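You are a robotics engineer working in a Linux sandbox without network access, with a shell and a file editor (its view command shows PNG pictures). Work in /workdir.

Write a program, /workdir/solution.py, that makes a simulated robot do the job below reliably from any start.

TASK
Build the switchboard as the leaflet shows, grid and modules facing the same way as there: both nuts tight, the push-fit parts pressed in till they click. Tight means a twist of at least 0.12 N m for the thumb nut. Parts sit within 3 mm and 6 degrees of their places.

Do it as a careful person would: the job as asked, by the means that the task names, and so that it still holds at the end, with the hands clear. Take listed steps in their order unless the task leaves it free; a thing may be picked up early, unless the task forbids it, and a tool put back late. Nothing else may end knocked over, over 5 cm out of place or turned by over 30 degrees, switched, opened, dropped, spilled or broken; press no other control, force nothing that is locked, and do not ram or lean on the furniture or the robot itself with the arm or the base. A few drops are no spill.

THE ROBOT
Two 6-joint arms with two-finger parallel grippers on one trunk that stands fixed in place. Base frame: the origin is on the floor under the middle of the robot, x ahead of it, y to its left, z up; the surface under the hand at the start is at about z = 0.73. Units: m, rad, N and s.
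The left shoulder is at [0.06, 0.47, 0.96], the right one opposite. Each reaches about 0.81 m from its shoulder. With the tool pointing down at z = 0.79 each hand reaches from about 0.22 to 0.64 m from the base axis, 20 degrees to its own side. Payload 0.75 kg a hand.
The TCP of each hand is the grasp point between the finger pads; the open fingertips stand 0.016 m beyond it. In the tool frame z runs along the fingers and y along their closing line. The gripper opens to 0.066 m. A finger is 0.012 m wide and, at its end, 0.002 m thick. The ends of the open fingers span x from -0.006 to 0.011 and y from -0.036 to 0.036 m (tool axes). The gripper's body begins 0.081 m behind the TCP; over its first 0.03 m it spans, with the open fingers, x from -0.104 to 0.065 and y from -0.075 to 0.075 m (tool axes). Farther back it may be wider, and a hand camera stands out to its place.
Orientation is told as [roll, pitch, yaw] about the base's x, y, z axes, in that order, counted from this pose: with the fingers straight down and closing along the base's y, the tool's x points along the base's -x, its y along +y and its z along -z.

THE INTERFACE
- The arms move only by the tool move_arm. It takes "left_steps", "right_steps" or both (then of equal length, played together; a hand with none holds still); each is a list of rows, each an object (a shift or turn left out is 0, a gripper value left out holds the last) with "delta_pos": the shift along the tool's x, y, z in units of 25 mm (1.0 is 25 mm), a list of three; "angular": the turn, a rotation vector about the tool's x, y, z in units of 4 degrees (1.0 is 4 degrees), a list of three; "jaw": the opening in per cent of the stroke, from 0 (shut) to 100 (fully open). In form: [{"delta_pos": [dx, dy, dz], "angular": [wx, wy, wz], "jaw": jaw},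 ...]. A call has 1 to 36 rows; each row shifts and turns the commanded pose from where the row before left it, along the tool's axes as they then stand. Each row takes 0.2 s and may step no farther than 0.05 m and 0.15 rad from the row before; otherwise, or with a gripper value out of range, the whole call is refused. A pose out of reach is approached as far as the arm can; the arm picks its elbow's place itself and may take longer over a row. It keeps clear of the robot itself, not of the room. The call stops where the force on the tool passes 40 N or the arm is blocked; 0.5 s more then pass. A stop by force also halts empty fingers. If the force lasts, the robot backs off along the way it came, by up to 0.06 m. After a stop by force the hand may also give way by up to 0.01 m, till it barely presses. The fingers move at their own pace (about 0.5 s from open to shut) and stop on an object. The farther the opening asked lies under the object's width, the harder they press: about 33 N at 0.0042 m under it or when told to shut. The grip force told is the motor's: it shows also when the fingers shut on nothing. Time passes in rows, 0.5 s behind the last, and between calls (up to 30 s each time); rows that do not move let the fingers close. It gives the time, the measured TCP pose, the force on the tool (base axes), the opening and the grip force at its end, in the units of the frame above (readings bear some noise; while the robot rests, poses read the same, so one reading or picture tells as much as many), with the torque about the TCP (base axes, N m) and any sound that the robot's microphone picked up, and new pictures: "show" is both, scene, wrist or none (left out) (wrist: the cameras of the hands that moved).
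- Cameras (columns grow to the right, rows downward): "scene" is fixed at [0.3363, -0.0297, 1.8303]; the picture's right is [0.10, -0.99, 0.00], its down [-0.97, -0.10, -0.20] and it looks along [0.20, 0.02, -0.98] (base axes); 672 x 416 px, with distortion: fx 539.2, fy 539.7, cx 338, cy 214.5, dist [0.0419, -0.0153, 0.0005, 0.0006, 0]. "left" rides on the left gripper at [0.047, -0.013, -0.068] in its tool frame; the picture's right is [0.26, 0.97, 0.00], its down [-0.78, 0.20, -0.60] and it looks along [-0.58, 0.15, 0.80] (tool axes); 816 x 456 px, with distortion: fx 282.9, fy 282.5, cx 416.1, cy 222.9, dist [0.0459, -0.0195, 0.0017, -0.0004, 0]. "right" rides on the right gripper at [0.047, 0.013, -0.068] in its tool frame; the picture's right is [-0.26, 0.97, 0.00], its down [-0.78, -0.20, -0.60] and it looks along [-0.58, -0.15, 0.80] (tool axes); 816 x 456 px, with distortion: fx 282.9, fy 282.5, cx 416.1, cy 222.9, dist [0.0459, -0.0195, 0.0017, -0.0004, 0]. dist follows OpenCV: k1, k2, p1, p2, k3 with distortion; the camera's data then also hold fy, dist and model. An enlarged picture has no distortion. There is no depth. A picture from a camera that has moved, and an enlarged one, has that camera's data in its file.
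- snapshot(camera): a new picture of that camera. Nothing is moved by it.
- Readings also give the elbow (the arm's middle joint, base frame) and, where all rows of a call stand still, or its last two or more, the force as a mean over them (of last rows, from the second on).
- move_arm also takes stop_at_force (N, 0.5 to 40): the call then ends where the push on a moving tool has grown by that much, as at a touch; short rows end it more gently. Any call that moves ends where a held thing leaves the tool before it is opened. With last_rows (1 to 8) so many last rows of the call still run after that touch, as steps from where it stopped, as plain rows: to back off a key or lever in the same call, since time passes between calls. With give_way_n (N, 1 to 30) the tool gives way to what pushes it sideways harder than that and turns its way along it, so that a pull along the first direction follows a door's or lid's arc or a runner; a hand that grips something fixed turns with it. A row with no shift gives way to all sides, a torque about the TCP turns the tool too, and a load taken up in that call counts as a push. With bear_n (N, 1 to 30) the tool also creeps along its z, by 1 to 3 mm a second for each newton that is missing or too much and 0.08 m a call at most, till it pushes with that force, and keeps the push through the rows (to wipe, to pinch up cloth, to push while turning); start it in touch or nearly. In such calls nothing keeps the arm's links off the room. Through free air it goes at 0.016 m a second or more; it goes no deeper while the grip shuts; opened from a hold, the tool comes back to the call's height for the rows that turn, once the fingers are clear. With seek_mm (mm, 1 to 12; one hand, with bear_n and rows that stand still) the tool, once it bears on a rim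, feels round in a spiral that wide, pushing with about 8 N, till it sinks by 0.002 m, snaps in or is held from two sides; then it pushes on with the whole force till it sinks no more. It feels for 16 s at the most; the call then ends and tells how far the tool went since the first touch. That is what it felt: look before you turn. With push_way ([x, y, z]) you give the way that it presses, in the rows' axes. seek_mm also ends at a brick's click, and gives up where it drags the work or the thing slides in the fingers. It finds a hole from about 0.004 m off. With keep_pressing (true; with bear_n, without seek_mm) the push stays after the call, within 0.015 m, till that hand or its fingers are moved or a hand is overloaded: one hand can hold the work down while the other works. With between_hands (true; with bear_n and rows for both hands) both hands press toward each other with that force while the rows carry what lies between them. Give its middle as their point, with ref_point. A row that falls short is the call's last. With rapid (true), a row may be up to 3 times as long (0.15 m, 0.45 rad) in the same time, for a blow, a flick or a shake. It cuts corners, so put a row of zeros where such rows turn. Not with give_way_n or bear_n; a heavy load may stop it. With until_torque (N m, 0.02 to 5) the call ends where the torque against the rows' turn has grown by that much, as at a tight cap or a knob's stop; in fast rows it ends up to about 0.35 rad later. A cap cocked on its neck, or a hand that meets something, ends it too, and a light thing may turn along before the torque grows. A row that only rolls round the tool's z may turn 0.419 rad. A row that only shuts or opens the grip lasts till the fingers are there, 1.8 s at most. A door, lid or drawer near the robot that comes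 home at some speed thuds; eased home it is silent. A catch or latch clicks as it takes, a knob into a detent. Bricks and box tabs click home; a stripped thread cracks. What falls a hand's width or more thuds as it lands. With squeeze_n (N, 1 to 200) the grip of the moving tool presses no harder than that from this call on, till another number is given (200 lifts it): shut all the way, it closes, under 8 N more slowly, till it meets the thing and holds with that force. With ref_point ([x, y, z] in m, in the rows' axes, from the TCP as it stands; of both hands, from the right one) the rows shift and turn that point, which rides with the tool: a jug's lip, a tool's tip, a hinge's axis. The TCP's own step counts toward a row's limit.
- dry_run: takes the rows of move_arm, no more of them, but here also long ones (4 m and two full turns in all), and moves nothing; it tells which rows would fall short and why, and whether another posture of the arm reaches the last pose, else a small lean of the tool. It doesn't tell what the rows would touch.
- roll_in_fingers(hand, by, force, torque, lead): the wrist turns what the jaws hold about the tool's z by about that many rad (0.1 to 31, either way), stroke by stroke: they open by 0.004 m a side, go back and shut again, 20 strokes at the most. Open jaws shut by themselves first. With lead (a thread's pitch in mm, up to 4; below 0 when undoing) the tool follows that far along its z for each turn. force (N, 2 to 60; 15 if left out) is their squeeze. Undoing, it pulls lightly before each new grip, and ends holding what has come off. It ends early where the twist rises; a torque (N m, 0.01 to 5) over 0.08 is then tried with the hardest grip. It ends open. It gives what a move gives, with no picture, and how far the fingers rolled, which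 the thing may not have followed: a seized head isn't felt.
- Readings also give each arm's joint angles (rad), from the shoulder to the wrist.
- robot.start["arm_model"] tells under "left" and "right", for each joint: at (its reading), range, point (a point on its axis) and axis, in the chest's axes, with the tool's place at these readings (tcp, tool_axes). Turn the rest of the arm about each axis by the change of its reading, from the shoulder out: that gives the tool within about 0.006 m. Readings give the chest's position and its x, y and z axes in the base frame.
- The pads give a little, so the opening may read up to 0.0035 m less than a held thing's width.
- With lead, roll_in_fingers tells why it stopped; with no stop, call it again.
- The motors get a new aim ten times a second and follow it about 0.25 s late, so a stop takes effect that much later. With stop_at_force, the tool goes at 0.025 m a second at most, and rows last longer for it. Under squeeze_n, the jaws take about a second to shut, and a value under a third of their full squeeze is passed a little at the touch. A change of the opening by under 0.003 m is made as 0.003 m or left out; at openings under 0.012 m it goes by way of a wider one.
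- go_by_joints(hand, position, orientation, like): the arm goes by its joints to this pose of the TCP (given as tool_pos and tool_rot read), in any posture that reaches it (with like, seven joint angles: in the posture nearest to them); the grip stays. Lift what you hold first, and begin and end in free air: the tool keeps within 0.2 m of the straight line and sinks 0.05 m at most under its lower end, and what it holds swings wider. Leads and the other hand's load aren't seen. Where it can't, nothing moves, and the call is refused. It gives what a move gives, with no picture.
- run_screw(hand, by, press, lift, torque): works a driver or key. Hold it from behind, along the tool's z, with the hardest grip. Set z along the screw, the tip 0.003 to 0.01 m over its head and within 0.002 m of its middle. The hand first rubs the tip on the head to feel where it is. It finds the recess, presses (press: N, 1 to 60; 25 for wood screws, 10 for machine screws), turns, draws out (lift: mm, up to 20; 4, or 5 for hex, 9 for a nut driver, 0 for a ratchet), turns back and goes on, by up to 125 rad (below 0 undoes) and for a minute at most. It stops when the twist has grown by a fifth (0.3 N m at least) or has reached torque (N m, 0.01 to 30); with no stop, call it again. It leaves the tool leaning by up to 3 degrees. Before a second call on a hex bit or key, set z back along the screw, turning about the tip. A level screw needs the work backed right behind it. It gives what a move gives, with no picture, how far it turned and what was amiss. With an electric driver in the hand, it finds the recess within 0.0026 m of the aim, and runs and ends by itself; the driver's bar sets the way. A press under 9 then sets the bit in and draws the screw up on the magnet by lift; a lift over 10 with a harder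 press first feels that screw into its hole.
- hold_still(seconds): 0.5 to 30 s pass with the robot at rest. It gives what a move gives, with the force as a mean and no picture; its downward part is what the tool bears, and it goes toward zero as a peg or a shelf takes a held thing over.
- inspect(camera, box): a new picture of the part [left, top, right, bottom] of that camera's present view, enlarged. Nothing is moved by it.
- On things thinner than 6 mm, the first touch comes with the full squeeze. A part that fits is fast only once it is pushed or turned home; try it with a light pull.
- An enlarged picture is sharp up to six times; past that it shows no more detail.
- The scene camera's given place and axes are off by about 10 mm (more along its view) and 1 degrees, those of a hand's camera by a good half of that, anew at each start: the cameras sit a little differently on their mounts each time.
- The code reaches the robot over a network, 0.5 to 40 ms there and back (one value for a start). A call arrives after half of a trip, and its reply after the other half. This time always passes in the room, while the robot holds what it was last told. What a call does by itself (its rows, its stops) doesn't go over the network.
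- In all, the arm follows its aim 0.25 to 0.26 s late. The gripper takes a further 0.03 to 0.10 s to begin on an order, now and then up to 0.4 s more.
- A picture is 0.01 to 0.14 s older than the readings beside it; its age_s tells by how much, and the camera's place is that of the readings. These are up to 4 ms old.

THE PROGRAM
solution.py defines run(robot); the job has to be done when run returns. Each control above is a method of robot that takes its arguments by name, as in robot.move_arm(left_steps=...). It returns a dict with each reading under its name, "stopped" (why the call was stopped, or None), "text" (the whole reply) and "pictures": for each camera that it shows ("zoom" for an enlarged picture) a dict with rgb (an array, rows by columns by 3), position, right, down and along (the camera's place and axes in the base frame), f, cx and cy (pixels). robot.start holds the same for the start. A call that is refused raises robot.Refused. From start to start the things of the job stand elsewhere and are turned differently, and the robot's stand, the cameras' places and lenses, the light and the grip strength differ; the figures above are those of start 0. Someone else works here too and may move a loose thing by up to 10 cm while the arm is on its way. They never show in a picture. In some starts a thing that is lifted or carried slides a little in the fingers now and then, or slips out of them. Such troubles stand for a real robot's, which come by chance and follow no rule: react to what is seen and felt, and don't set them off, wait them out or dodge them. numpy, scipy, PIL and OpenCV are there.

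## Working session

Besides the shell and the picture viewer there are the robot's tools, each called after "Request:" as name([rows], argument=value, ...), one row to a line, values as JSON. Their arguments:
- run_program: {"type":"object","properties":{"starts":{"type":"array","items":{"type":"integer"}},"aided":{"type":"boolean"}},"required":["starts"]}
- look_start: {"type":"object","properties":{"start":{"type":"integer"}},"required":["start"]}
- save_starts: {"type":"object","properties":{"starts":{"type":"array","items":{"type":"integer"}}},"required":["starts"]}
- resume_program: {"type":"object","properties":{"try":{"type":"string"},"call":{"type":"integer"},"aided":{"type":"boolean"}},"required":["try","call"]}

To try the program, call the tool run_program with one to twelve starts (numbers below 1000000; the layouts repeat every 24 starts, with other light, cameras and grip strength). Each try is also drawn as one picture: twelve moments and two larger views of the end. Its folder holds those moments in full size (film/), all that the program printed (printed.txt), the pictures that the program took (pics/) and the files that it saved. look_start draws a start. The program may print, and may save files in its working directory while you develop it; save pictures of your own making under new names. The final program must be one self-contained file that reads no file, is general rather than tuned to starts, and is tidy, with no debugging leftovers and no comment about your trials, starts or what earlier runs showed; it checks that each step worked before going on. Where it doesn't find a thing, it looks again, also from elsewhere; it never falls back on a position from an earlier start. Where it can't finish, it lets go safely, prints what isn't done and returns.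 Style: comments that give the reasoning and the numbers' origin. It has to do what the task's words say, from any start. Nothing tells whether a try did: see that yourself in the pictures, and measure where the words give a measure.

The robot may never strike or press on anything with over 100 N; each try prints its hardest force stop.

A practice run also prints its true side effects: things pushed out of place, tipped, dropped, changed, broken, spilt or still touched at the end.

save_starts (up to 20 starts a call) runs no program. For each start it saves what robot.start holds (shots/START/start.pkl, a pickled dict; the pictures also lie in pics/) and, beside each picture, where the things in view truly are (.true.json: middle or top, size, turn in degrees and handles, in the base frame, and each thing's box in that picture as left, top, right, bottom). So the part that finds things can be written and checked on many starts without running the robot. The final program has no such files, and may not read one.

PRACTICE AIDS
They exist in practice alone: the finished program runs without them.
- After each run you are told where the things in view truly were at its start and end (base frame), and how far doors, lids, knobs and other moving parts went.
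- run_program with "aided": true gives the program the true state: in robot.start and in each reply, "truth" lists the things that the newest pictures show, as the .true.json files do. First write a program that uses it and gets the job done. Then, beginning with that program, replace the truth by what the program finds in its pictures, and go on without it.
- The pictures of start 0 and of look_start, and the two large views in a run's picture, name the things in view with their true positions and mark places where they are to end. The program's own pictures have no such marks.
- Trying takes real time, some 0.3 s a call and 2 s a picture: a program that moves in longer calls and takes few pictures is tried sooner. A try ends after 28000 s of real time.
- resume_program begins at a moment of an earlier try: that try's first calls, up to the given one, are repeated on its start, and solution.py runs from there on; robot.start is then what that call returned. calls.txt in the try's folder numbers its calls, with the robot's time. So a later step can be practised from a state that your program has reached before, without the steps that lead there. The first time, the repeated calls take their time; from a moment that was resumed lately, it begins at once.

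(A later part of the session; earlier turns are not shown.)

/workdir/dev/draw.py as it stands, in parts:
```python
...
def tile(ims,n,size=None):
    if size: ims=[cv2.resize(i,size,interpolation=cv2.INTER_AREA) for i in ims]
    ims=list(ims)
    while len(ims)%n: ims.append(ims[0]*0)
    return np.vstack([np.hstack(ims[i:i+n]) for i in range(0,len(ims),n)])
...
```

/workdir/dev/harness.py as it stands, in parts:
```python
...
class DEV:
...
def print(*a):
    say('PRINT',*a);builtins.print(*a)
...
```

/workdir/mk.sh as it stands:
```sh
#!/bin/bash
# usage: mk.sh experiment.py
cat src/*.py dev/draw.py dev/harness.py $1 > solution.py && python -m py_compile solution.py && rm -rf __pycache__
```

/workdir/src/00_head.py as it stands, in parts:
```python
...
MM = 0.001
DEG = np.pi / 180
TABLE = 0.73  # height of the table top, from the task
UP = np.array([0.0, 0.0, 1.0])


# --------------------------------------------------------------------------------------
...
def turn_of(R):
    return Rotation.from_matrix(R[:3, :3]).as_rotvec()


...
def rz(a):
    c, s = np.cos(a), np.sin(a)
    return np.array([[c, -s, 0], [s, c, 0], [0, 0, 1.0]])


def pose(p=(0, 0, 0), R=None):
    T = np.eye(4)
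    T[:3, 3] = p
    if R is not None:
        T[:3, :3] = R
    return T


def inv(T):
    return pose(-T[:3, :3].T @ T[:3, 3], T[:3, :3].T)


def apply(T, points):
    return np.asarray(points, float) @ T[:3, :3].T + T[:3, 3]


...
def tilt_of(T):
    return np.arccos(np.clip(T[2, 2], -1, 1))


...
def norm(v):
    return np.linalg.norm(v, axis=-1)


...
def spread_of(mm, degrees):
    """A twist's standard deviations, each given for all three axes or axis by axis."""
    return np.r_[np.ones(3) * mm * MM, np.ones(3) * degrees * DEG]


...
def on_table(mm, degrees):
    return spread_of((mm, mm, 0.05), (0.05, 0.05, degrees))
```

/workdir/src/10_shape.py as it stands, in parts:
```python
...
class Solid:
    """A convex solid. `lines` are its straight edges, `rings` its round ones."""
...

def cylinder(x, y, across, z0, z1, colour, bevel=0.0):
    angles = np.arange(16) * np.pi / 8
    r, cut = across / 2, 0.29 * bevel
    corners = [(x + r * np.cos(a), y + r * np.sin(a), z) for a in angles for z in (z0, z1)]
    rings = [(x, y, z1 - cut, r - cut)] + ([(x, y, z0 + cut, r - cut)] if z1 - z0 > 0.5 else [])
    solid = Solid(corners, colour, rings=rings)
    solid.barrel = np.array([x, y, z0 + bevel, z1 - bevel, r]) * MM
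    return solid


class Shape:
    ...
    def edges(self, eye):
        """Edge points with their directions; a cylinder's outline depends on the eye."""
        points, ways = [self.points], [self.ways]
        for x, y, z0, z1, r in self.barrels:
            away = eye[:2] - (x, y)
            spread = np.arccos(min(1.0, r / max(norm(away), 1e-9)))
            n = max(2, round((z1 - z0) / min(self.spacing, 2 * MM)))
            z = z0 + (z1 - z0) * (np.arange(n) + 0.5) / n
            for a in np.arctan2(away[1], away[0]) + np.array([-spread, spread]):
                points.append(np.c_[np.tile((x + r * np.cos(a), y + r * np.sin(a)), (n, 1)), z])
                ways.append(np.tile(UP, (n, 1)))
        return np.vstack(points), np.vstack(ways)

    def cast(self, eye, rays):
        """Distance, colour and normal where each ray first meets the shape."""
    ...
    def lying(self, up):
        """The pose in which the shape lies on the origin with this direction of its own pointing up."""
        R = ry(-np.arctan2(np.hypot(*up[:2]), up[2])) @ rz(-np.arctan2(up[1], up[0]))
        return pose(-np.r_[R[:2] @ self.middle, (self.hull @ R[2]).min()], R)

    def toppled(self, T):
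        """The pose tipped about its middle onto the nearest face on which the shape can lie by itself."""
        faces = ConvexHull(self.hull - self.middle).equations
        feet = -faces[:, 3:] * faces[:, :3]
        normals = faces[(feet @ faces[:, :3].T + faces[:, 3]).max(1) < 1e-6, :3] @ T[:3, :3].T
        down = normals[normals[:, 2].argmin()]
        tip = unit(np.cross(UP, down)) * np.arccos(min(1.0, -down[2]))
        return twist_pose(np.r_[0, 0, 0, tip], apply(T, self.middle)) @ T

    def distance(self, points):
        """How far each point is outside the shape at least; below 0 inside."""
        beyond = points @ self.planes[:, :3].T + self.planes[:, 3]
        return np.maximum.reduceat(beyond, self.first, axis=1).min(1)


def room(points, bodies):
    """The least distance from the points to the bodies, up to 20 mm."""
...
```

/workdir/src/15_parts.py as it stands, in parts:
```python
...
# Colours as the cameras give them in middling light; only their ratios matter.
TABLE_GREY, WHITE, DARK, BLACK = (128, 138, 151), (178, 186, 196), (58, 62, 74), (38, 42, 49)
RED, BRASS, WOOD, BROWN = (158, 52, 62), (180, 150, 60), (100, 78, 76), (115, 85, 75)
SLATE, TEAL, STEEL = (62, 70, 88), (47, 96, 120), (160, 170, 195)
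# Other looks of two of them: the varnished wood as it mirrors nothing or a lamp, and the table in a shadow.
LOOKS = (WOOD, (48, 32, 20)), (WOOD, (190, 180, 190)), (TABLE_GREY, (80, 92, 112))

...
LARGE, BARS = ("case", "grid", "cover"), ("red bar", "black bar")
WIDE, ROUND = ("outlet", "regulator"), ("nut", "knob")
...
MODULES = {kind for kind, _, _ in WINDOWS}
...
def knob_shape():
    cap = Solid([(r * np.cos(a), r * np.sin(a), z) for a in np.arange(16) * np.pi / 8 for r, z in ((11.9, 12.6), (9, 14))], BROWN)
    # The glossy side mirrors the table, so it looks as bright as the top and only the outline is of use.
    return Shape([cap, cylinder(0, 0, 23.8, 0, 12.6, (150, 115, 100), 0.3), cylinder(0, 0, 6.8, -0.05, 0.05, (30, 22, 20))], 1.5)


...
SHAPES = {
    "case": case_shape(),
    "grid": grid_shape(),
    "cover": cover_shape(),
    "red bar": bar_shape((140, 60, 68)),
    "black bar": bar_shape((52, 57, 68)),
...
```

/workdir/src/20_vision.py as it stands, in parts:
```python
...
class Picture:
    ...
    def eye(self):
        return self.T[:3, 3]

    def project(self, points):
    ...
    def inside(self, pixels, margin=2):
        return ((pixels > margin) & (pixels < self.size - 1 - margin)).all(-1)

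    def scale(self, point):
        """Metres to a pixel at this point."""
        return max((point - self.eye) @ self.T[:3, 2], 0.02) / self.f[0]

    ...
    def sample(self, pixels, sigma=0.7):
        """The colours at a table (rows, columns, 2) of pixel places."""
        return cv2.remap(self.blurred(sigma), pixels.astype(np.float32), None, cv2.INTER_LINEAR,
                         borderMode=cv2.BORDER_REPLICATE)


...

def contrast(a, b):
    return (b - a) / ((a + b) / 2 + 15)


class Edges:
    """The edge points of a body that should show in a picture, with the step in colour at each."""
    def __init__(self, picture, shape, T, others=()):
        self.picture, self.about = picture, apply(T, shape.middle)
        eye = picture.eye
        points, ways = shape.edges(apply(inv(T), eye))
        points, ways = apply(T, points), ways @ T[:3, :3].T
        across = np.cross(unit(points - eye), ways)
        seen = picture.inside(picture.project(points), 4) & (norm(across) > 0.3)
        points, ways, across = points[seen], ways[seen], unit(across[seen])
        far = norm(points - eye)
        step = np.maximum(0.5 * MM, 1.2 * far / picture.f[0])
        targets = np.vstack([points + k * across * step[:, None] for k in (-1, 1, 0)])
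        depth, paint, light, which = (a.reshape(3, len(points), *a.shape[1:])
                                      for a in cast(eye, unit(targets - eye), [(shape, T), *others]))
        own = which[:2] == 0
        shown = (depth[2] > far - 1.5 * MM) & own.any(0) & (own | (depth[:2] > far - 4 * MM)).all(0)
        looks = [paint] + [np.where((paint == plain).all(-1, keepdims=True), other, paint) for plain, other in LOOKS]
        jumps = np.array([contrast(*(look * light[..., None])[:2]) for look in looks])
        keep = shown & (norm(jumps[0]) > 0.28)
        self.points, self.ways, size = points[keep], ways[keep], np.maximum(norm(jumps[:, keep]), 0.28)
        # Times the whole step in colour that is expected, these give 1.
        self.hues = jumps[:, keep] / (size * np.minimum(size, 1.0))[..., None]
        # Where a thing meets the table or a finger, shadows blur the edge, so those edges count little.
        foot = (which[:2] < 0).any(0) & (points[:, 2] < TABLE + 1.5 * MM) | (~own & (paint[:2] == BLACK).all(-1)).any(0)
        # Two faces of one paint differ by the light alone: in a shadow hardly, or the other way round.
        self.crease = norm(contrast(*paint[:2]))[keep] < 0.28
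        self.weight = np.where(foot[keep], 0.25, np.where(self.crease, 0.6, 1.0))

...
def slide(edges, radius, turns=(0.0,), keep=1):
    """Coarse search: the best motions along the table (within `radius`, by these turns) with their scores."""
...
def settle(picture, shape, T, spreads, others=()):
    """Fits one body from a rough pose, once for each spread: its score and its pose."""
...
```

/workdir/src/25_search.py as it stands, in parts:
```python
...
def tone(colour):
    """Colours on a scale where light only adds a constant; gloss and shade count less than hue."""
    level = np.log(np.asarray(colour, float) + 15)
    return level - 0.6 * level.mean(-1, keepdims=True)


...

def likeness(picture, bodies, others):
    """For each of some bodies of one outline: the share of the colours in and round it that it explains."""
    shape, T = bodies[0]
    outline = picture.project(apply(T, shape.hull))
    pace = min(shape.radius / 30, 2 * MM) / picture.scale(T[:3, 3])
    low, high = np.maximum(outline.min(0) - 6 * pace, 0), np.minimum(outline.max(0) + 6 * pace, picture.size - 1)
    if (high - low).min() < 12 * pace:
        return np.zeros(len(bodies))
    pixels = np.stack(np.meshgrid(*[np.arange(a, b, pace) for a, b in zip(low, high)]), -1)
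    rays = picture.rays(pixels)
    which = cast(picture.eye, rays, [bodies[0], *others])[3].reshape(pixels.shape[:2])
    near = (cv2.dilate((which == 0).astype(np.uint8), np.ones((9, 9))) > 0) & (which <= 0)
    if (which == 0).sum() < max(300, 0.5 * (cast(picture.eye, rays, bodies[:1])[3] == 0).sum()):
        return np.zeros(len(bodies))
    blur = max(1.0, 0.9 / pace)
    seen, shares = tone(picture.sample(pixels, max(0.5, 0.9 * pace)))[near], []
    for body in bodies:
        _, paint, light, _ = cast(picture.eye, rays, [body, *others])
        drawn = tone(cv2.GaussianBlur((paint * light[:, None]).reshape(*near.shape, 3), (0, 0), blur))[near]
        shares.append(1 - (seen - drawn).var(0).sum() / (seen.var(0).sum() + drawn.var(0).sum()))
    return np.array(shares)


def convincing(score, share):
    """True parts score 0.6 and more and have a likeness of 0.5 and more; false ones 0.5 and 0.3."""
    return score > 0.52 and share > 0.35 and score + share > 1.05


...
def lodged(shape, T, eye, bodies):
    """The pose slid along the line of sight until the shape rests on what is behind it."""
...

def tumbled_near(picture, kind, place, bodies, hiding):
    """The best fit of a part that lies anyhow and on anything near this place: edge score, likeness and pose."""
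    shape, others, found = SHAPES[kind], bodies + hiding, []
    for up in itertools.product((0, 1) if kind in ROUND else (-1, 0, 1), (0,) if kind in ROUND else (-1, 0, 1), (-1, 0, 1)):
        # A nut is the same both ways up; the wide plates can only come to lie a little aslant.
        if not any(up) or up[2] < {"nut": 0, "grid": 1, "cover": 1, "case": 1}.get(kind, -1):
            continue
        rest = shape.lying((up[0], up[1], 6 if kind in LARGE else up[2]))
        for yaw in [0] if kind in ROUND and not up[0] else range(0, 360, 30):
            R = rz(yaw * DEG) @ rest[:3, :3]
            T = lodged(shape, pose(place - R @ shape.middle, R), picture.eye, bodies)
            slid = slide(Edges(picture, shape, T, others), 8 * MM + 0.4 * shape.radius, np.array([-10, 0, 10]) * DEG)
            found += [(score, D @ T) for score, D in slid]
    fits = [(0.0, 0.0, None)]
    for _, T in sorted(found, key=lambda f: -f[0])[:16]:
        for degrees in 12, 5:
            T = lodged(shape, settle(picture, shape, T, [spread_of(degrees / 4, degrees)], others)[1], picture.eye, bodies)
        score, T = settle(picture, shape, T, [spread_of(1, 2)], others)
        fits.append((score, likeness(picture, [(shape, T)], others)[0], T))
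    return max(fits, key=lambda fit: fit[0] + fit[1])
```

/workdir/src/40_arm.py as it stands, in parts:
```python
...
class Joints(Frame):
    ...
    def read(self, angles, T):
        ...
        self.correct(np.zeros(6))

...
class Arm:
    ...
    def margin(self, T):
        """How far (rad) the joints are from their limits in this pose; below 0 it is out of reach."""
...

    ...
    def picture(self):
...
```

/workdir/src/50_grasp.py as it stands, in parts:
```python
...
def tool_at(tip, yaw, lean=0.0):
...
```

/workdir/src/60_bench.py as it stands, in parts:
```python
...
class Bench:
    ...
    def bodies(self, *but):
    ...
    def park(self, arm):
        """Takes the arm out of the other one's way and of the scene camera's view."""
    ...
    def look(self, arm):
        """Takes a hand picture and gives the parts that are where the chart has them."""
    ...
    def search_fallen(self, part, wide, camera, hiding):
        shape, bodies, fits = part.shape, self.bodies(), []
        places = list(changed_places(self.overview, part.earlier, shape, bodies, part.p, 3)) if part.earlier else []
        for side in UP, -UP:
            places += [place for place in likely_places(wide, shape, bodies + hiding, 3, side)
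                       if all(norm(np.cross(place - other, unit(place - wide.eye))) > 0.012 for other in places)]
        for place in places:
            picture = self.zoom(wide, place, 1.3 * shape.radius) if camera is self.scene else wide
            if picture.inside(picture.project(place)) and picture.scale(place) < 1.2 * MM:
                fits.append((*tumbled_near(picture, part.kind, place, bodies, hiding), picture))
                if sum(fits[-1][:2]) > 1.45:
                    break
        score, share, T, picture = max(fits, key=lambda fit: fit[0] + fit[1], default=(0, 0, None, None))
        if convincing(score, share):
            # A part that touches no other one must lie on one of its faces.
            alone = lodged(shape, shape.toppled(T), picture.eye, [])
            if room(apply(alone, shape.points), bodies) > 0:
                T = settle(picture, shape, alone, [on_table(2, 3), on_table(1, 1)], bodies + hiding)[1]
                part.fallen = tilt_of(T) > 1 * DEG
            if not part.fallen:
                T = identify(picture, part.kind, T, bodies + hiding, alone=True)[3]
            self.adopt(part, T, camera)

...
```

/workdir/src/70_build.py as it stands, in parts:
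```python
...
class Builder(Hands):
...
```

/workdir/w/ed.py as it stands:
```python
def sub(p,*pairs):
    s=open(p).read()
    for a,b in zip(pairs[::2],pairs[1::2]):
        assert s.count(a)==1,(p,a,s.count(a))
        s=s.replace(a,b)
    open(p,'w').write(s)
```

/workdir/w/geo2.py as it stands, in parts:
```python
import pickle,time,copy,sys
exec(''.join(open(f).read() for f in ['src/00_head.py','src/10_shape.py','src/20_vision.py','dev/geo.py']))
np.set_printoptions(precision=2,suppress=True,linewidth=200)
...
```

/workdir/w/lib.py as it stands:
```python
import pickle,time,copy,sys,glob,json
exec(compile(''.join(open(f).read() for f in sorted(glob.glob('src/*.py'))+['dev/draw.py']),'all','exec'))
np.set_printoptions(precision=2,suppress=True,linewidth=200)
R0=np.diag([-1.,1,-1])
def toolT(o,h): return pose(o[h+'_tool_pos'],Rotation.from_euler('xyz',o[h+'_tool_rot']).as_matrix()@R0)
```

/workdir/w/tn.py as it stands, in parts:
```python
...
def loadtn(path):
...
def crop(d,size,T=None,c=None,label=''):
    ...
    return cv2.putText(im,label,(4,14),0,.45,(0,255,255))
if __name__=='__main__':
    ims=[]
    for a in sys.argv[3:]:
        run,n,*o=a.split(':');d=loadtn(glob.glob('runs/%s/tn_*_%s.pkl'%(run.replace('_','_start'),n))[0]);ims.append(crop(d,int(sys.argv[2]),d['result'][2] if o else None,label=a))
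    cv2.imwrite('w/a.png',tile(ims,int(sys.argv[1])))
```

View /workdir/w/a.png

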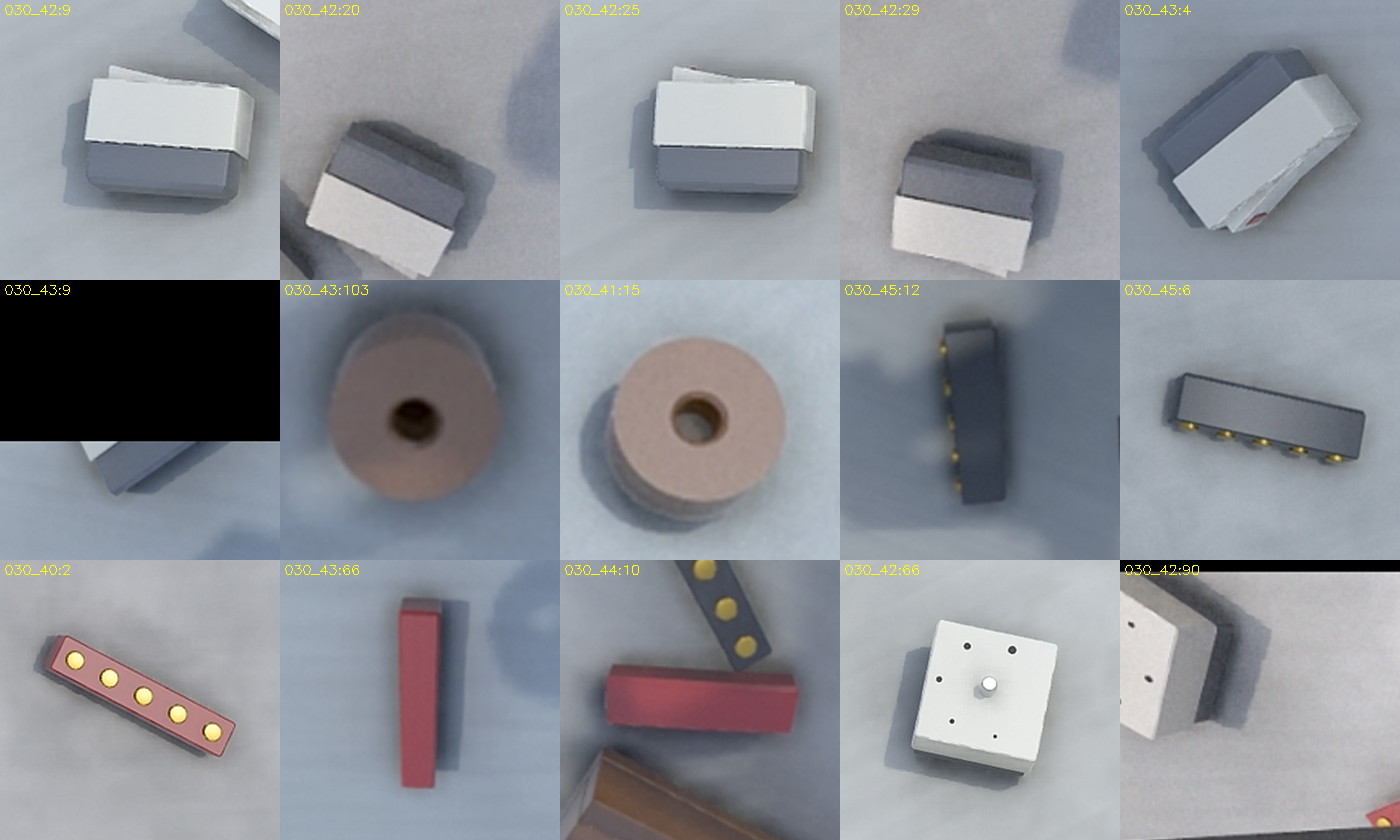

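```bash
cd /workdir && cat > /tmp/a.py <<'EOF'
exec(open('w/tn.py').read().split("if __name__")[0])
ims=[]
for a in '030_42:25 030_41:7 030_41:11 030_43:59 030_44:7 030_41:4 030_43:104 030_42:3'.split():
    run,n=a.split(':');d=loadtn(glob.glob('runs/%s/tn_*_%s.pkl'%(run.replace('_','_start'),n))[0])
    sh=SHAPES[d['kind']];pic=d['pic']
    T=lodged(sh,sh.toppled(d['result'][2]),pic.eye,[]);s,T=settle(pic,sh,T,[on_table(2,3),on_table(1,1)],d['bodies'])
    ims.append(crop(d,400,T if d['kind']!='nut' else None,label=a+' %d'%(s*100)))
    if d['kind'] in MODULES:
        up=T[2,:3]; 
        for z in 7,21:
            p=apply(T,np.array([0,0,z*MM])+up*np.abs(sh.high@np.abs(up)));print(a,z,pic.sample(pic.project(p)[None,None],2)[0,0],end=' ')
        print('table',pic.sample(pic.project(T[:3,3]+[.05,0,0])[None,None],2)[0,0])
cv2.imwrite('w/a.png',tile(ims,4))
d=loadtn(glob.glob('runs/030_start42/tn_*_66.pkl')[0]);print([(next(k for k,v in SHAPES.items() if v is s),np.round(T[:3,3]*1e3)) for s,T in d['bodies'] if norm(T[:2,3]-(.42,-.043))<.06])
EOF
python /tmp/a.py
```

```text
030_42:25 7 [ 78.98  87.17 102.74] 030_42:25 21 [190.67 198.07 200.6 ] table [149.82 159.46 169.2 ]
030_41:7 7 [ 99.82 111.13 129.08] 030_41:7 21 [220.29 235.89 246.13] table [160.67 175.97 190.17]
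030_41:11 7 [ 77.89  90.7  112.01] 030_41:11 21 [188.4  204.65 217.77] table [134.4  150.9  169.63]
030_43:59 7 [ 76.07  85.78 104.65] 030_43:59 21 [180.33 191.06 201.57] table [128.71 141.06 155.  ]
[('switch', array([419., -60., 730.]))]
```

View /workdir/w/a.png

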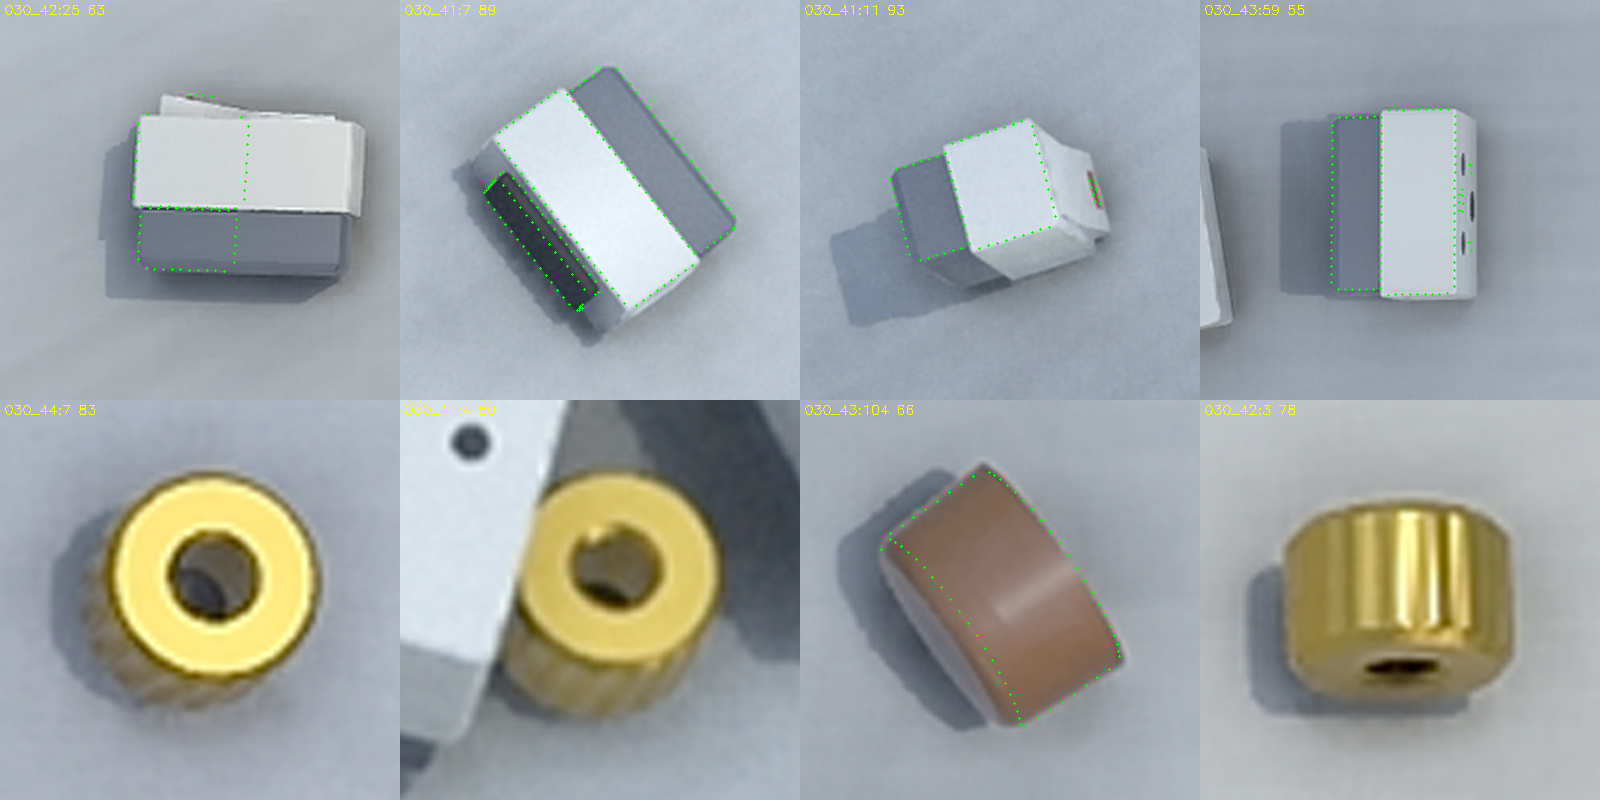

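```bash
cd /workdir && cat > /tmp/e.py <<'EOF'
exec(open('/workdir/w/ed.py').read())
s=open('src/10_shape.py').read()
a=s.index('    def toppled');b=s.index('    def distance')
s=s[:a]+'''    def tops(self):
        """The shape's own directions that can point up while it lies by itself."""
        faces = ConvexHull(self.hull - self.middle).equations
        feet = -faces[:, 3:] * faces[:, :3]
        return np.unique(-faces[(feet @ faces[:, :3].T + faces[:, 3]).max(1) < 1e-6, :3].round(4) + 0.0, axis=0)

'''+s[b:]
open('src/10_shape.py','w').write(s)
sub('src/15_parts.py','(178, 186, 196), (58, 62, 74)','(178, 186, 196), (72, 80, 96)')
s=open('src/25_search.py').read()
a=s.index('def likeness');b=s.index('def convincing')
s=s[:a]+'''def likeness(picture, bodies, others):
    """For each of some rival bodies: the share that it explains of the colours in and round them all."""
    shape, T = bodies[0]
    outline = picture.project(np.vstack([apply(T, shape.hull) for shape, T in bodies]))
    pace = min(shape.radius / 30, 2 * MM) / picture.scale(T[:3, 3])
    low, high = np.maximum(outline.min(0) - 6 * pace, 0), np.minimum(outline.max(0) + 6 * pace, picture.size - 1)
    if (high - low).min() < 12 * pace:
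        return np.zeros(len(bodies))
    pixels = np.stack(np.meshgrid(*[np.arange(a, b, pace) for a, b in zip(low, high)]), -1)
    rays = picture.rays(pixels)
    casts = [cast(picture.eye, rays, [body, *others]) for body in bodies]
    which = np.array([hit[3] for hit in casts]).reshape(-1, *pixels.shape[:2])
    near = (cv2.dilate((which == 0).any(0).astype(np.uint8), np.ones((9, 9))) > 0) & (which <= 0).any(0)
    if (which[0] == 0).sum() < max(300, 0.5 * (cast(picture.eye, rays, bodies[:1])[3] == 0).sum()):
        return np.zeros(len(bodies))
    blur = max(1.0, 0.9 / pace)
    seen, shares = tone(picture.sample(pixels, max(0.5, 0.9 * pace)))[near], []
    for _, paint, light, _ in casts:
        drawn = tone(cv2.GaussianBlur((paint * light[:, None]).reshape(*near.shape, 3), (0, 0), blur))[near]
        shares.append(1 - (seen - drawn).var(0).sum() / (seen.var(0).sum() + drawn.var(0).sum()))
    return np.array(shares)


'''+s[b:]
a=s.index('def tumbled_near')
s=s[:a]+'''def tumbled_near(picture, kind, place, bodies, hiding):
    """The best fit of a part that lies anyhow and on anything near this place: edge score, likeness and pose."""
    shape, others, fits = SHAPES[kind], bodies + hiding, []

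    def propped(T):
        return room(apply(T, shape.points), bodies) < 1.5 * MM

    def starts(ups, count):
        """The most promising poses with one of these directions up."""
        found = []
        for up in ups:
            # A nut is the same both ways up; the wide plates can only come to lie a little aslant.
            if kind in ROUND and (up[1] or up[0] < 0) or up[2] < (0.1 if kind in LARGE else 0 if kind == "nut" else -1):
                continue
            rest = shape.lying(np.multiply(up, (1, 1, 6 if kind in LARGE else 1)))
            for yaw in [0] if kind in ROUND and not up[0] else range(0, 360, 30):
                R = rz(yaw * DEG) @ rest[:3, :3]
                T = lodged(shape, pose(place - R @ shape.middle, R), picture.eye, bodies)
                slid = slide(Edges(picture, shape, T, others), 8 * MM + 0.5 * shape.radius, np.array([-10, 0, 10]) * DEG)
                found += [(score, lodged(shape, D @ T, picture.eye, bodies)) for score, D in slid if score > 0.15]
        return [T for _, T in sorted(found, key=lambda f: -f[0])[:count]]

    def try_aslant(T):
        for degrees in 12, 5:
            T = lodged(shape, settle(picture, shape, T, [spread_of(degrees / 4, degrees)], others)[1], picture.eye, bodies)
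        if propped(T):
            # With three more ways to move, a wrong pose fits better too, so it has to win by a margin.
            fits.append((*settle(picture, shape, T, [spread_of(1, 2)], others), 0.15))

    for T in itertools.chain(*[starts([up], 4) for up in shape.tops()]):
        fits.append((*settle(picture, shape, T, [on_table(3, 5), on_table(1, 1)], others), 0))
        if propped(T):
            try_aslant(T)
    if any(own.distance(apply(inv(T), [place])) < 1.5 * shape.radius for own, T in bodies):
        for T in starts([up for up in itertools.product((-1, 0, 1), repeat=3) if np.abs(up).sum() > 1], 12):
            try_aslant(T)
    # A part that is cut off by the picture's edge would fit in many ways.
    fits = [fit for fit in fits if picture.inside(picture.project(apply(fit[1], shape.points))).mean() > 0.85]
    fits = sorted(fits, key=lambda fit: fit[2] - fit[0])[:12]
    if not fits:
        return 0.0, 0.0, None
    shares = likeness(picture, [(shape, T) for _, T, _ in fits], others)
    score, T, _ = fits[np.argmax([score - margin for score, _, margin in fits] + 2 * shares)]
    return score, likeness(picture, [(shape, T)], others)[0], T


'''
open('src/25_search.py','w').write(s)
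sub('src/60_bench.py','''            # A part that touches no other one must lie on one of its faces.
            alone = lodged(shape, shape.toppled(T), picture.eye, [])
            if room(apply(alone, shape.points), bodies) > 0:
                T = settle(picture, shape, alone, [on_table(2, 3), on_table(1, 1)], bodies + hiding)[1]
                part.fallen = tilt_of(T) > 1 * DEG
''','''            part.fallen = tilt_of(T) > 1 * DEG or T[2, 3] > TABLE + 2 * MM
''')
EOF
python /tmp/e.py; cat > w/tb.py <<'EOF'
exec(open('w/tn.py').read().split("if __name__")[0])
from multiprocessing import Pool
def one(a):
    run,n=a.split(':');d=loadtn(glob.glob('runs/%s/tn_*_%s.pkl'%(run.replace('_','_start'),n))[0])
    t=time.time();s,sh,T=d['result']=tumbled_near(d['pic'],d['kind'],d['place'],d['bodies'],d['hiding'])
    return crop(d,200,T,label=a[4:]+' %d %d'%(s*100,sh*100)+(' t%d'%(tilt_of(T)/DEG) if T is not None else '')+' %.0fs'%(time.time()-t))
L=sys.argv[1:] or ['030_'+a for a in '40:1 40:2 40:3 40:4 40:6 41:1 41:6 41:12 41:15 42:2 42:6 42:9 42:20 42:25 42:29 43:1 43:4 43:59 43:62 43:65 43:66 43:70 43:103 43:104 43:106 44:9 44:10 44:11 45:2 45:6 45:12 45:17 45:18 45:20 45:22'.split()]
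with Pool(2) as p: cv2.imwrite('w/a.png',tile(p.map(one,L,1),7))
EOF
OMP_NUM_THREADS=1 timeout 560 python w/tb.py
```

```text
(no output)
```

View /workdir/w/a.png

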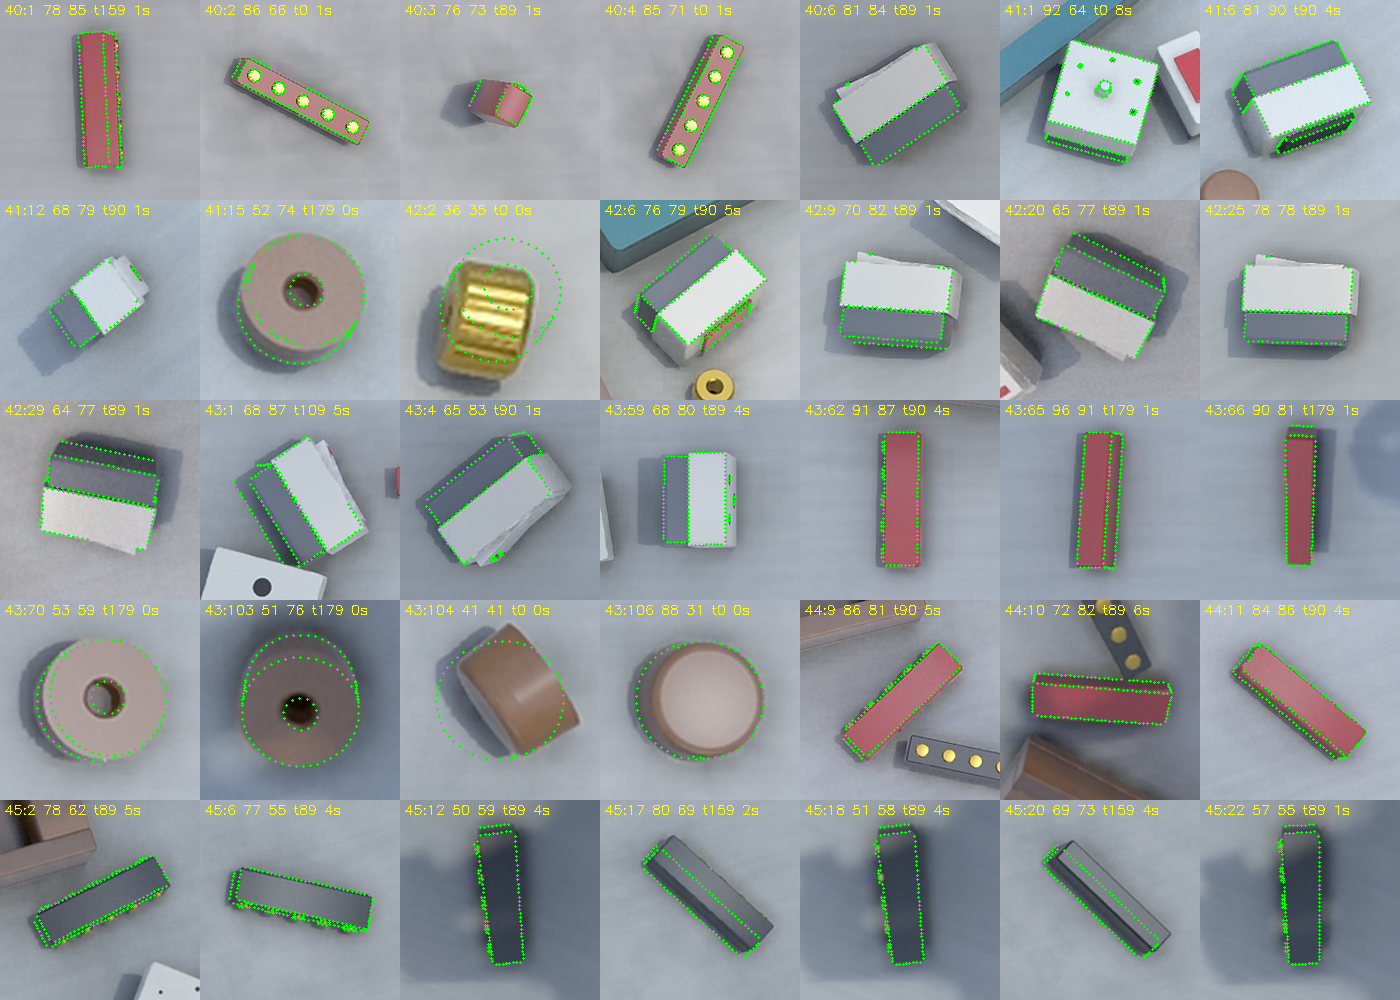

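```bash
cd /workdir && cat > /tmp/e.py <<'EOF'
exec(open('/workdir/w/ed.py').read())
s=open('src/10_shape.py').read()
a=s.index('    def tops');b=s.index('    def distance')
open('src/10_shape.py','w').write(s[:a]+s[b:])
sub('src/25_search.py','''    for T in itertools.chain(*[starts([up], 4) for up in shape.tops()]):
''','''    # Upside down, the regulator leans on its shaft by 22 degrees.
    for T in itertools.chain(*[starts([up], 4) for up in [*AXES, *(0.4 * AXES[:4] - UP)[:4 * (kind == "regulator")]]]):
''')
sub('src/00_head.py','''UP = np.array([0.0, 0.0, 1.0])
''','''UP = np.array([0.0, 0.0, 1.0])
AXES = np.kron(np.eye(3), [[1], [-1]]) + 0.0
''')
EOF
python /tmp/e.py; cat > /tmp/a.py <<'EOF'
exec(open('w/tn.py').read().split("if __name__")[0])
ims=[]
for a in '030_41:15 030_43:70 030_43:103 030_43:104 030_43:106 030_44:2'.split():
    run,n=a.split(':');d=loadtn(glob.glob('runs/%s/tn_*_%s.pkl'%(run.replace('_','_start'),n))[0])
    s,sh,T=d['result']=tumbled_near(d['pic'],d['kind'],d['place'],d['bodies'],d['hiding'])
    ims.append(crop(d,440,T,label=a+' %d %d'%(s*100,sh*100)))
cv2.imwrite('w/a.png',tile(ims,3))
EOF
python /tmp/a.py
```

```text
(no output)
```

View /workdir/w/a.png

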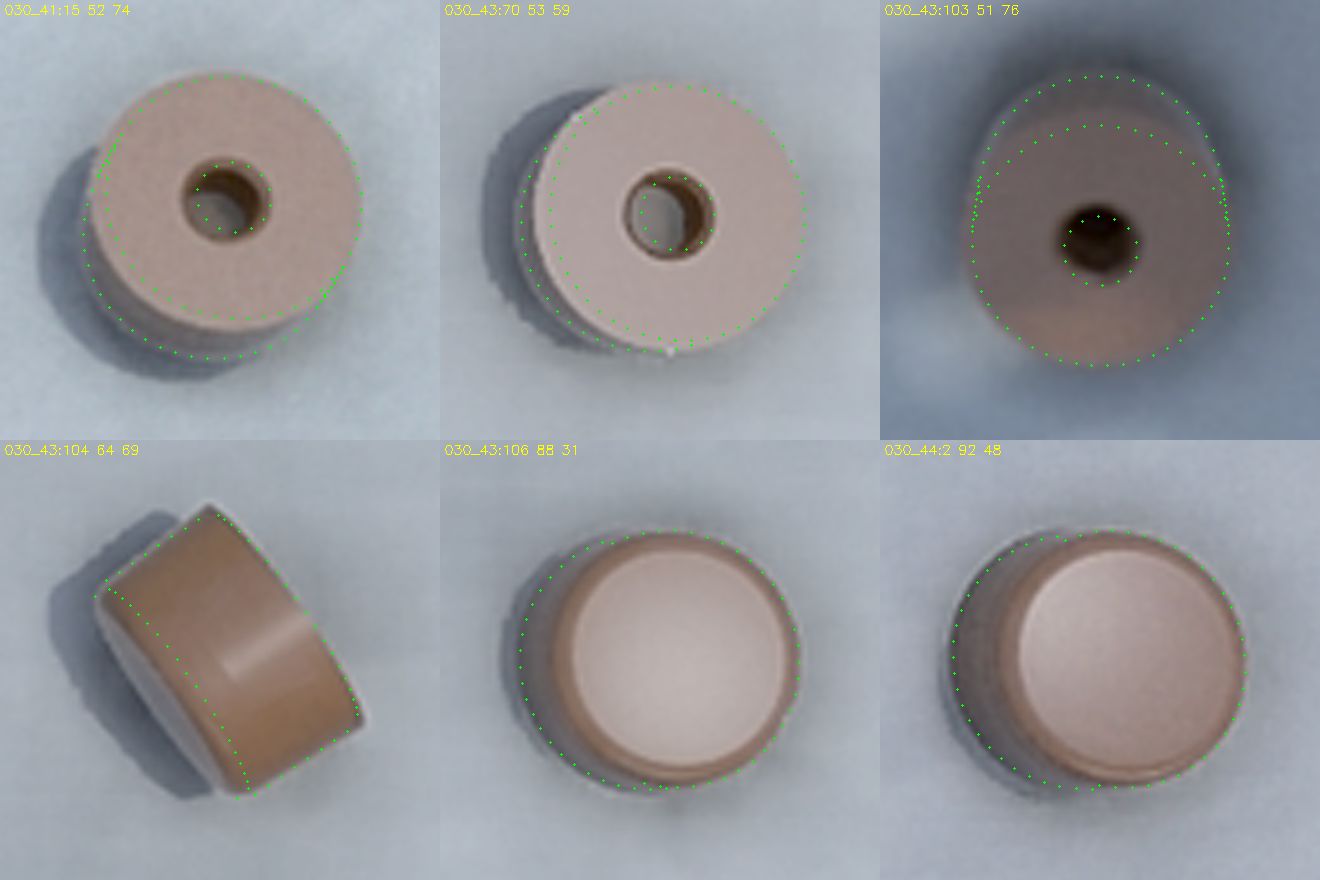

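```bash
cd /workdir && cat > /tmp/e.py <<'EOF'
exec(open('/workdir/w/ed.py').read())
sub('src/10_shape.py','''def cylinder(x, y, across, z0, z1, colour, bevel=0.0):
    angles = np.arange(16) * np.pi / 8
    r, cut = across / 2, 0.29 * bevel
    corners = [(x + r * np.cos(a), y + r * np.sin(a), z) for a in angles for z in (z0, z1)]
    rings = [(x, y, z1 - cut, r - cut)] + ([(x, y, z0 + cut, r - cut)] if z1 - z0 > 0.5 else [])
    solid = Solid(corners, colour, rings=rings)
    solid.barrel = np.array([x, y, z0 + bevel, z1 - bevel, r]) * MM
''','''def cylinder(x, y, across, z0, z1, colour, bevel=0.0, taper=0.0):
    angles = np.arange(16) * np.pi / 8
    r0, r1, cut = across / 2, (across - taper) / 2, 0.29 * bevel
    corners = [(x + r * np.cos(a), y + r * np.sin(a), z) for a in angles for z, r in ((z0, r0), (z1, r1))]
    rings = [(x, y, z1 - cut, r1 - cut)] + ([(x, y, z0 + cut, r0 - cut)] if z1 - z0 > 0.5 else [])
    solid = Solid(corners, colour, rings=rings)
    solid.barrel = np.array([x, y, z0 + bevel, z1 - bevel, r0, r1]) * MM
''','''        for x, y, z0, z1, r in self.barrels:
            away = eye[:2] - (x, y)
            spread = np.arccos(min(1.0, r / max(norm(away), 1e-9)))
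            n = max(2, round((z1 - z0) / min(self.spacing, 2 * MM)))
            z = z0 + (z1 - z0) * (np.arange(n) + 0.5) / n
            for a in np.arctan2(away[1], away[0]) + np.array([-spread, spread]):
                points.append(np.c_[np.tile((x + r * np.cos(a), y + r * np.sin(a)), (n, 1)), z])
''','''        for x, y, z0, z1, r0, r1 in self.barrels:
            away = eye[:2] - (x, y)
            spread = np.arccos(min(1.0, r0 / max(norm(away), 1e-9)))
            n = max(2, round((z1 - z0) / min(self.spacing, 2 * MM)))
            z, r = np.linspace((z0, r0), (z1, r1), 2 * n + 1)[1::2].T
            for a in np.arctan2(away[1], away[0]) + np.array([-spread, spread]):
                points.append(np.c_[x + r * np.cos(a), y + r * np.sin(a), z])
''')
sub('src/15_parts.py','((11.9, 12.6), (9, 14))','((11.8, 12.6), (10, 14))',
'''    return Shape([cap, cylinder(0, 0, 23.8, 0, 12.6, (150, 115, 100), 0.3), cylinder(0, 0, 6.8, -0.05, 0.05, (30, 22, 20))], 1.5)''',
'''    side = cylinder(0, 0, 24.9, 0, 12.6, (150, 115, 100), 0.3, taper=1.3)
    return Shape([cap, side, cylinder(0, 0, 8, -0.05, 0.05, (60, 45, 35))], 1.5)''',
'''# Other looks of two of them: the varnished wood as it mirrors nothing or a lamp, and the table in a shadow.
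LOOKS = (WOOD, (48, 32, 20)), (WOOD, (190, 180, 190)), (TABLE_GREY, (80, 92, 112))''',
'''# Other looks of some: the varnished wood as it mirrors nothing or a lamp, the knob's gloss, the table in a shadow.
LOOKS = (WOOD, (48, 32, 20)), (WOOD, (190, 180, 190)), (BROWN, (140, 120, 115)), (TABLE_GREY, (80, 92, 112))''')
sub('src/20_vision.py','''def contrast(a, b):''','''def looks_of(paint, light):
    """The colours that these paints can have in this light, the usual ones first."""
    paints = [paint] + [np.where((paint == plain).all(-1, keepdims=True), other, paint) for plain, other in LOOKS]
    return np.array(paints) * light[..., None]


def contrast(a, b):''','''        looks = [paint] + [np.where((paint == plain).all(-1, keepdims=True), other, paint) for plain, other in LOOKS]
        jumps = np.array([contrast(*(look * light[..., None])[:2]) for look in looks])
''','''        jumps = np.array([contrast(*look[:2]) for look in looks_of(paint, light)])
''')
sub('src/25_search.py','''        drawn = tone(cv2.GaussianBlur((paint * light[:, None]).reshape(*near.shape, 3), (0, 0), blur))[near]
        shares.append(1 - (seen - drawn).var(0).sum() / (seen.var(0).sum() + drawn.var(0).sum()))
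''','''        looks = [tone(cv2.GaussianBlur(look.reshape(*near.shape, 3), (0, 0), blur))[near] for look in looks_of(paint, light)]
        shares.append(max(1 - (seen - look).var(0).sum() / (seen.var(0).sum() + look.var(0).sum()) for look in looks))
''')
EOF
python /tmp/e.py; cat w/sv1.py; ls shots | wc -l; ls shots | sort -n | tr '\n' ' '; OMP_NUM_THREADS=1 timeout 560 python w/tb.py 030_4{0:1,1:15,2:2,2:3,3:70,3:103,3:104,3:106,4:2,5:17,5:20,3:1,4:7,3:41} 030_44:{13,14,15,20,21,22,23}
```

```text
exec(open('w/sv0.py').read())
KIT=["case","grid","cover","outlet","outlet","regulator"]+["switch"]*4+["pilot","fuse","red bar","black bar","knob","nut","nut"]
for s in map(int,sys.argv[1:]):
    t0=time.time()
    d=loadsv(s);pic=Picture(d['scene']);tiles=[Picture(v) for v in d['tiles'].values()]
    def closer(p,r):
        m=[min((t.size/2-np.abs(t.project(p)-t.size/2)))*t.scale(p) for t in tiles]
        return tiles[np.argmax(m)] if max(m)>.6*r and r<.1 else pic
    TR=truth_bodies(d['truth'])
    found=[];lost=list(KIT);out=[]
    for kind in dict.fromkeys(KIT):
        if kind not in lost: continue
        B=lambda:[(SHAPES[k],T) for k,T in found]
        for n,p in enumerate(likely_places(pic,SHAPES[kind],B(),14)):
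            if kind not in lost: break
            z=closer(p,SHAPES[kind].radius)
            sc,T=outline_near(z,kind,p,B())
            if sc<.35: continue
            sc,lk,k,T=identify(z,kind,T,B())
            tk,tT=min(TR,key=lambda t:norm(t[1][:2,3]-T[:2,3]))
            dy=wrap(yaw_of(T)-yaw_of(tT))/DEG
            bad=k!='cover' and (tk!=k or (k not in ROUND and abs(dy)>5) or norm(tT[:2,3]-T[:2,3])>.05)
            ok=sc>.6 and lk>.3
            if ok or not bad or sc>.5: out.append(('%s%s#%d %d/%d' if ok else '(%s%s#%d %d/%d)')%('BAD!' if bad else '',k[:3],n,sc*100,lk*100))
            if not ok: continue
            if bad: print(p,T[:3,3],tT[:3,3],tk,dy,z is pic);cv2.imwrite("w/a.png",overlay(z,Edges(z,SHAPES[k],T,B())))
            if k in lost: lost.remove(k);found.append((k,T))
            else: out.append('EXTRA')
    print(s,'%.0fs'%(time.time()-t0),'LOST',lost,' | '.join(out))
24
0 1 2 3 4 5 6 7 8 9 10 11 12 13 14 15 16 17 18 19 20 21 22 23 
```

View /workdir/w/a.png

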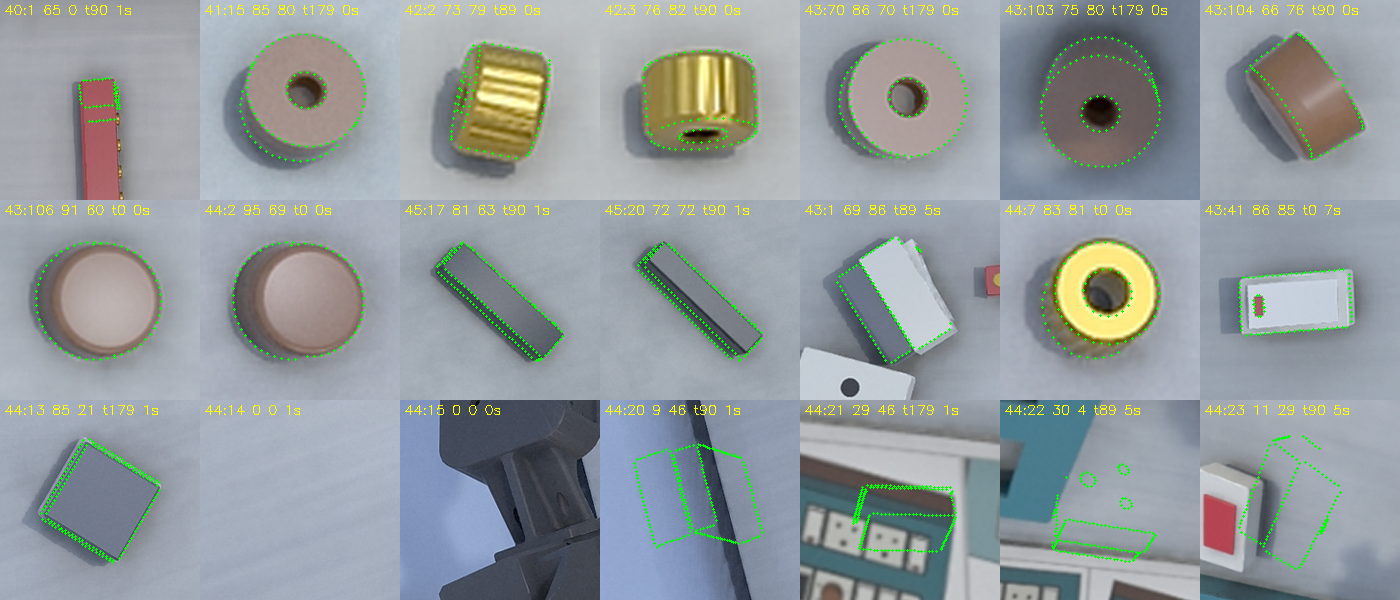

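```bash
cd /workdir && cat > /tmp/e.py <<'EOF'
exec(open('/workdir/w/ed.py').read())
sub('src/15_parts.py','(72, 80, 96)','(64, 70, 85)',
'''# Other looks of some: the varnished wood as it mirrors nothing or a lamp, the knob's gloss, the table in a shadow.
LOOKS = (WOOD, (48, 32, 20)), (WOOD, (190, 180, 190)), (BROWN, (140, 120, 115)), (TABLE_GREY, (80, 92, 112))''',
'''# Other looks of some: the wood as it mirrors nothing, glossy things as they mirror a lamp, the table in a shadow.
LOOKS = [(WOOD, (48, 32, 20)), (WOOD, (190, 180, 190)), (BROWN, (140, 120, 115)), (DARK, (96, 104, 120)),
         (TABLE_GREY, (80, 92, 112))]''')
sub('src/25_search.py','max(300, 0.5 *','max(100, 0.5 *')
EOF
python /tmp/e.py; OMP_NUM_THREADS=1 timeout 560 python w/tb.py 030_40:1 030_44:13 030_42:{9,20,29} 030_43:{4,59}; cat > w/dry.py <<'EOF'
def main(robot):
    J=DEV.job=Builder(robot);DEV.loud=False
    for a in J.arms: J.park(a)
    out=[]
    for arm in J.arms:
      for y,z,yaw,lean in itertools.product((0,.15,.3,.47),(.005,.05),(0,90,180,270),(0,45,-45)):
        A=tool_at((.42,-arm.sign*y,TABLE+z),(yaw+1)*DEG,lean*DEG)
        xs=np.arange(.42,.15,-.005);ok=[x for x in xs if arm.margin(pose((x-.42,0,0))@A)>0]
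        if len(ok)<3 or min(ok)>.33: continue
        A=pose((max(ok)-.42,0,0))@A
        step=inv(arm.command)@A
        rows=[{'delta_pos':(step[:3,3]/.025).tolist(),'angular':(turn_of(step)/4/DEG).tolist()}]
        n=int((max(ok)-min(ok))/.008)
        rows+=[{'delta_pos':(A[:3,:3].T@(-.008/.025,0,0)).tolist()}]*n
        t=robot.r.dry_run(**{arm.side+'_steps':rows})['text']
        out.append((arm.side,y,z,yaw,lean,A,n,t))
    pickle.dump(out,open('dry.pkl','wb'))
EOF
./mk.sh w/dry.py
```

```text
(no output)
```

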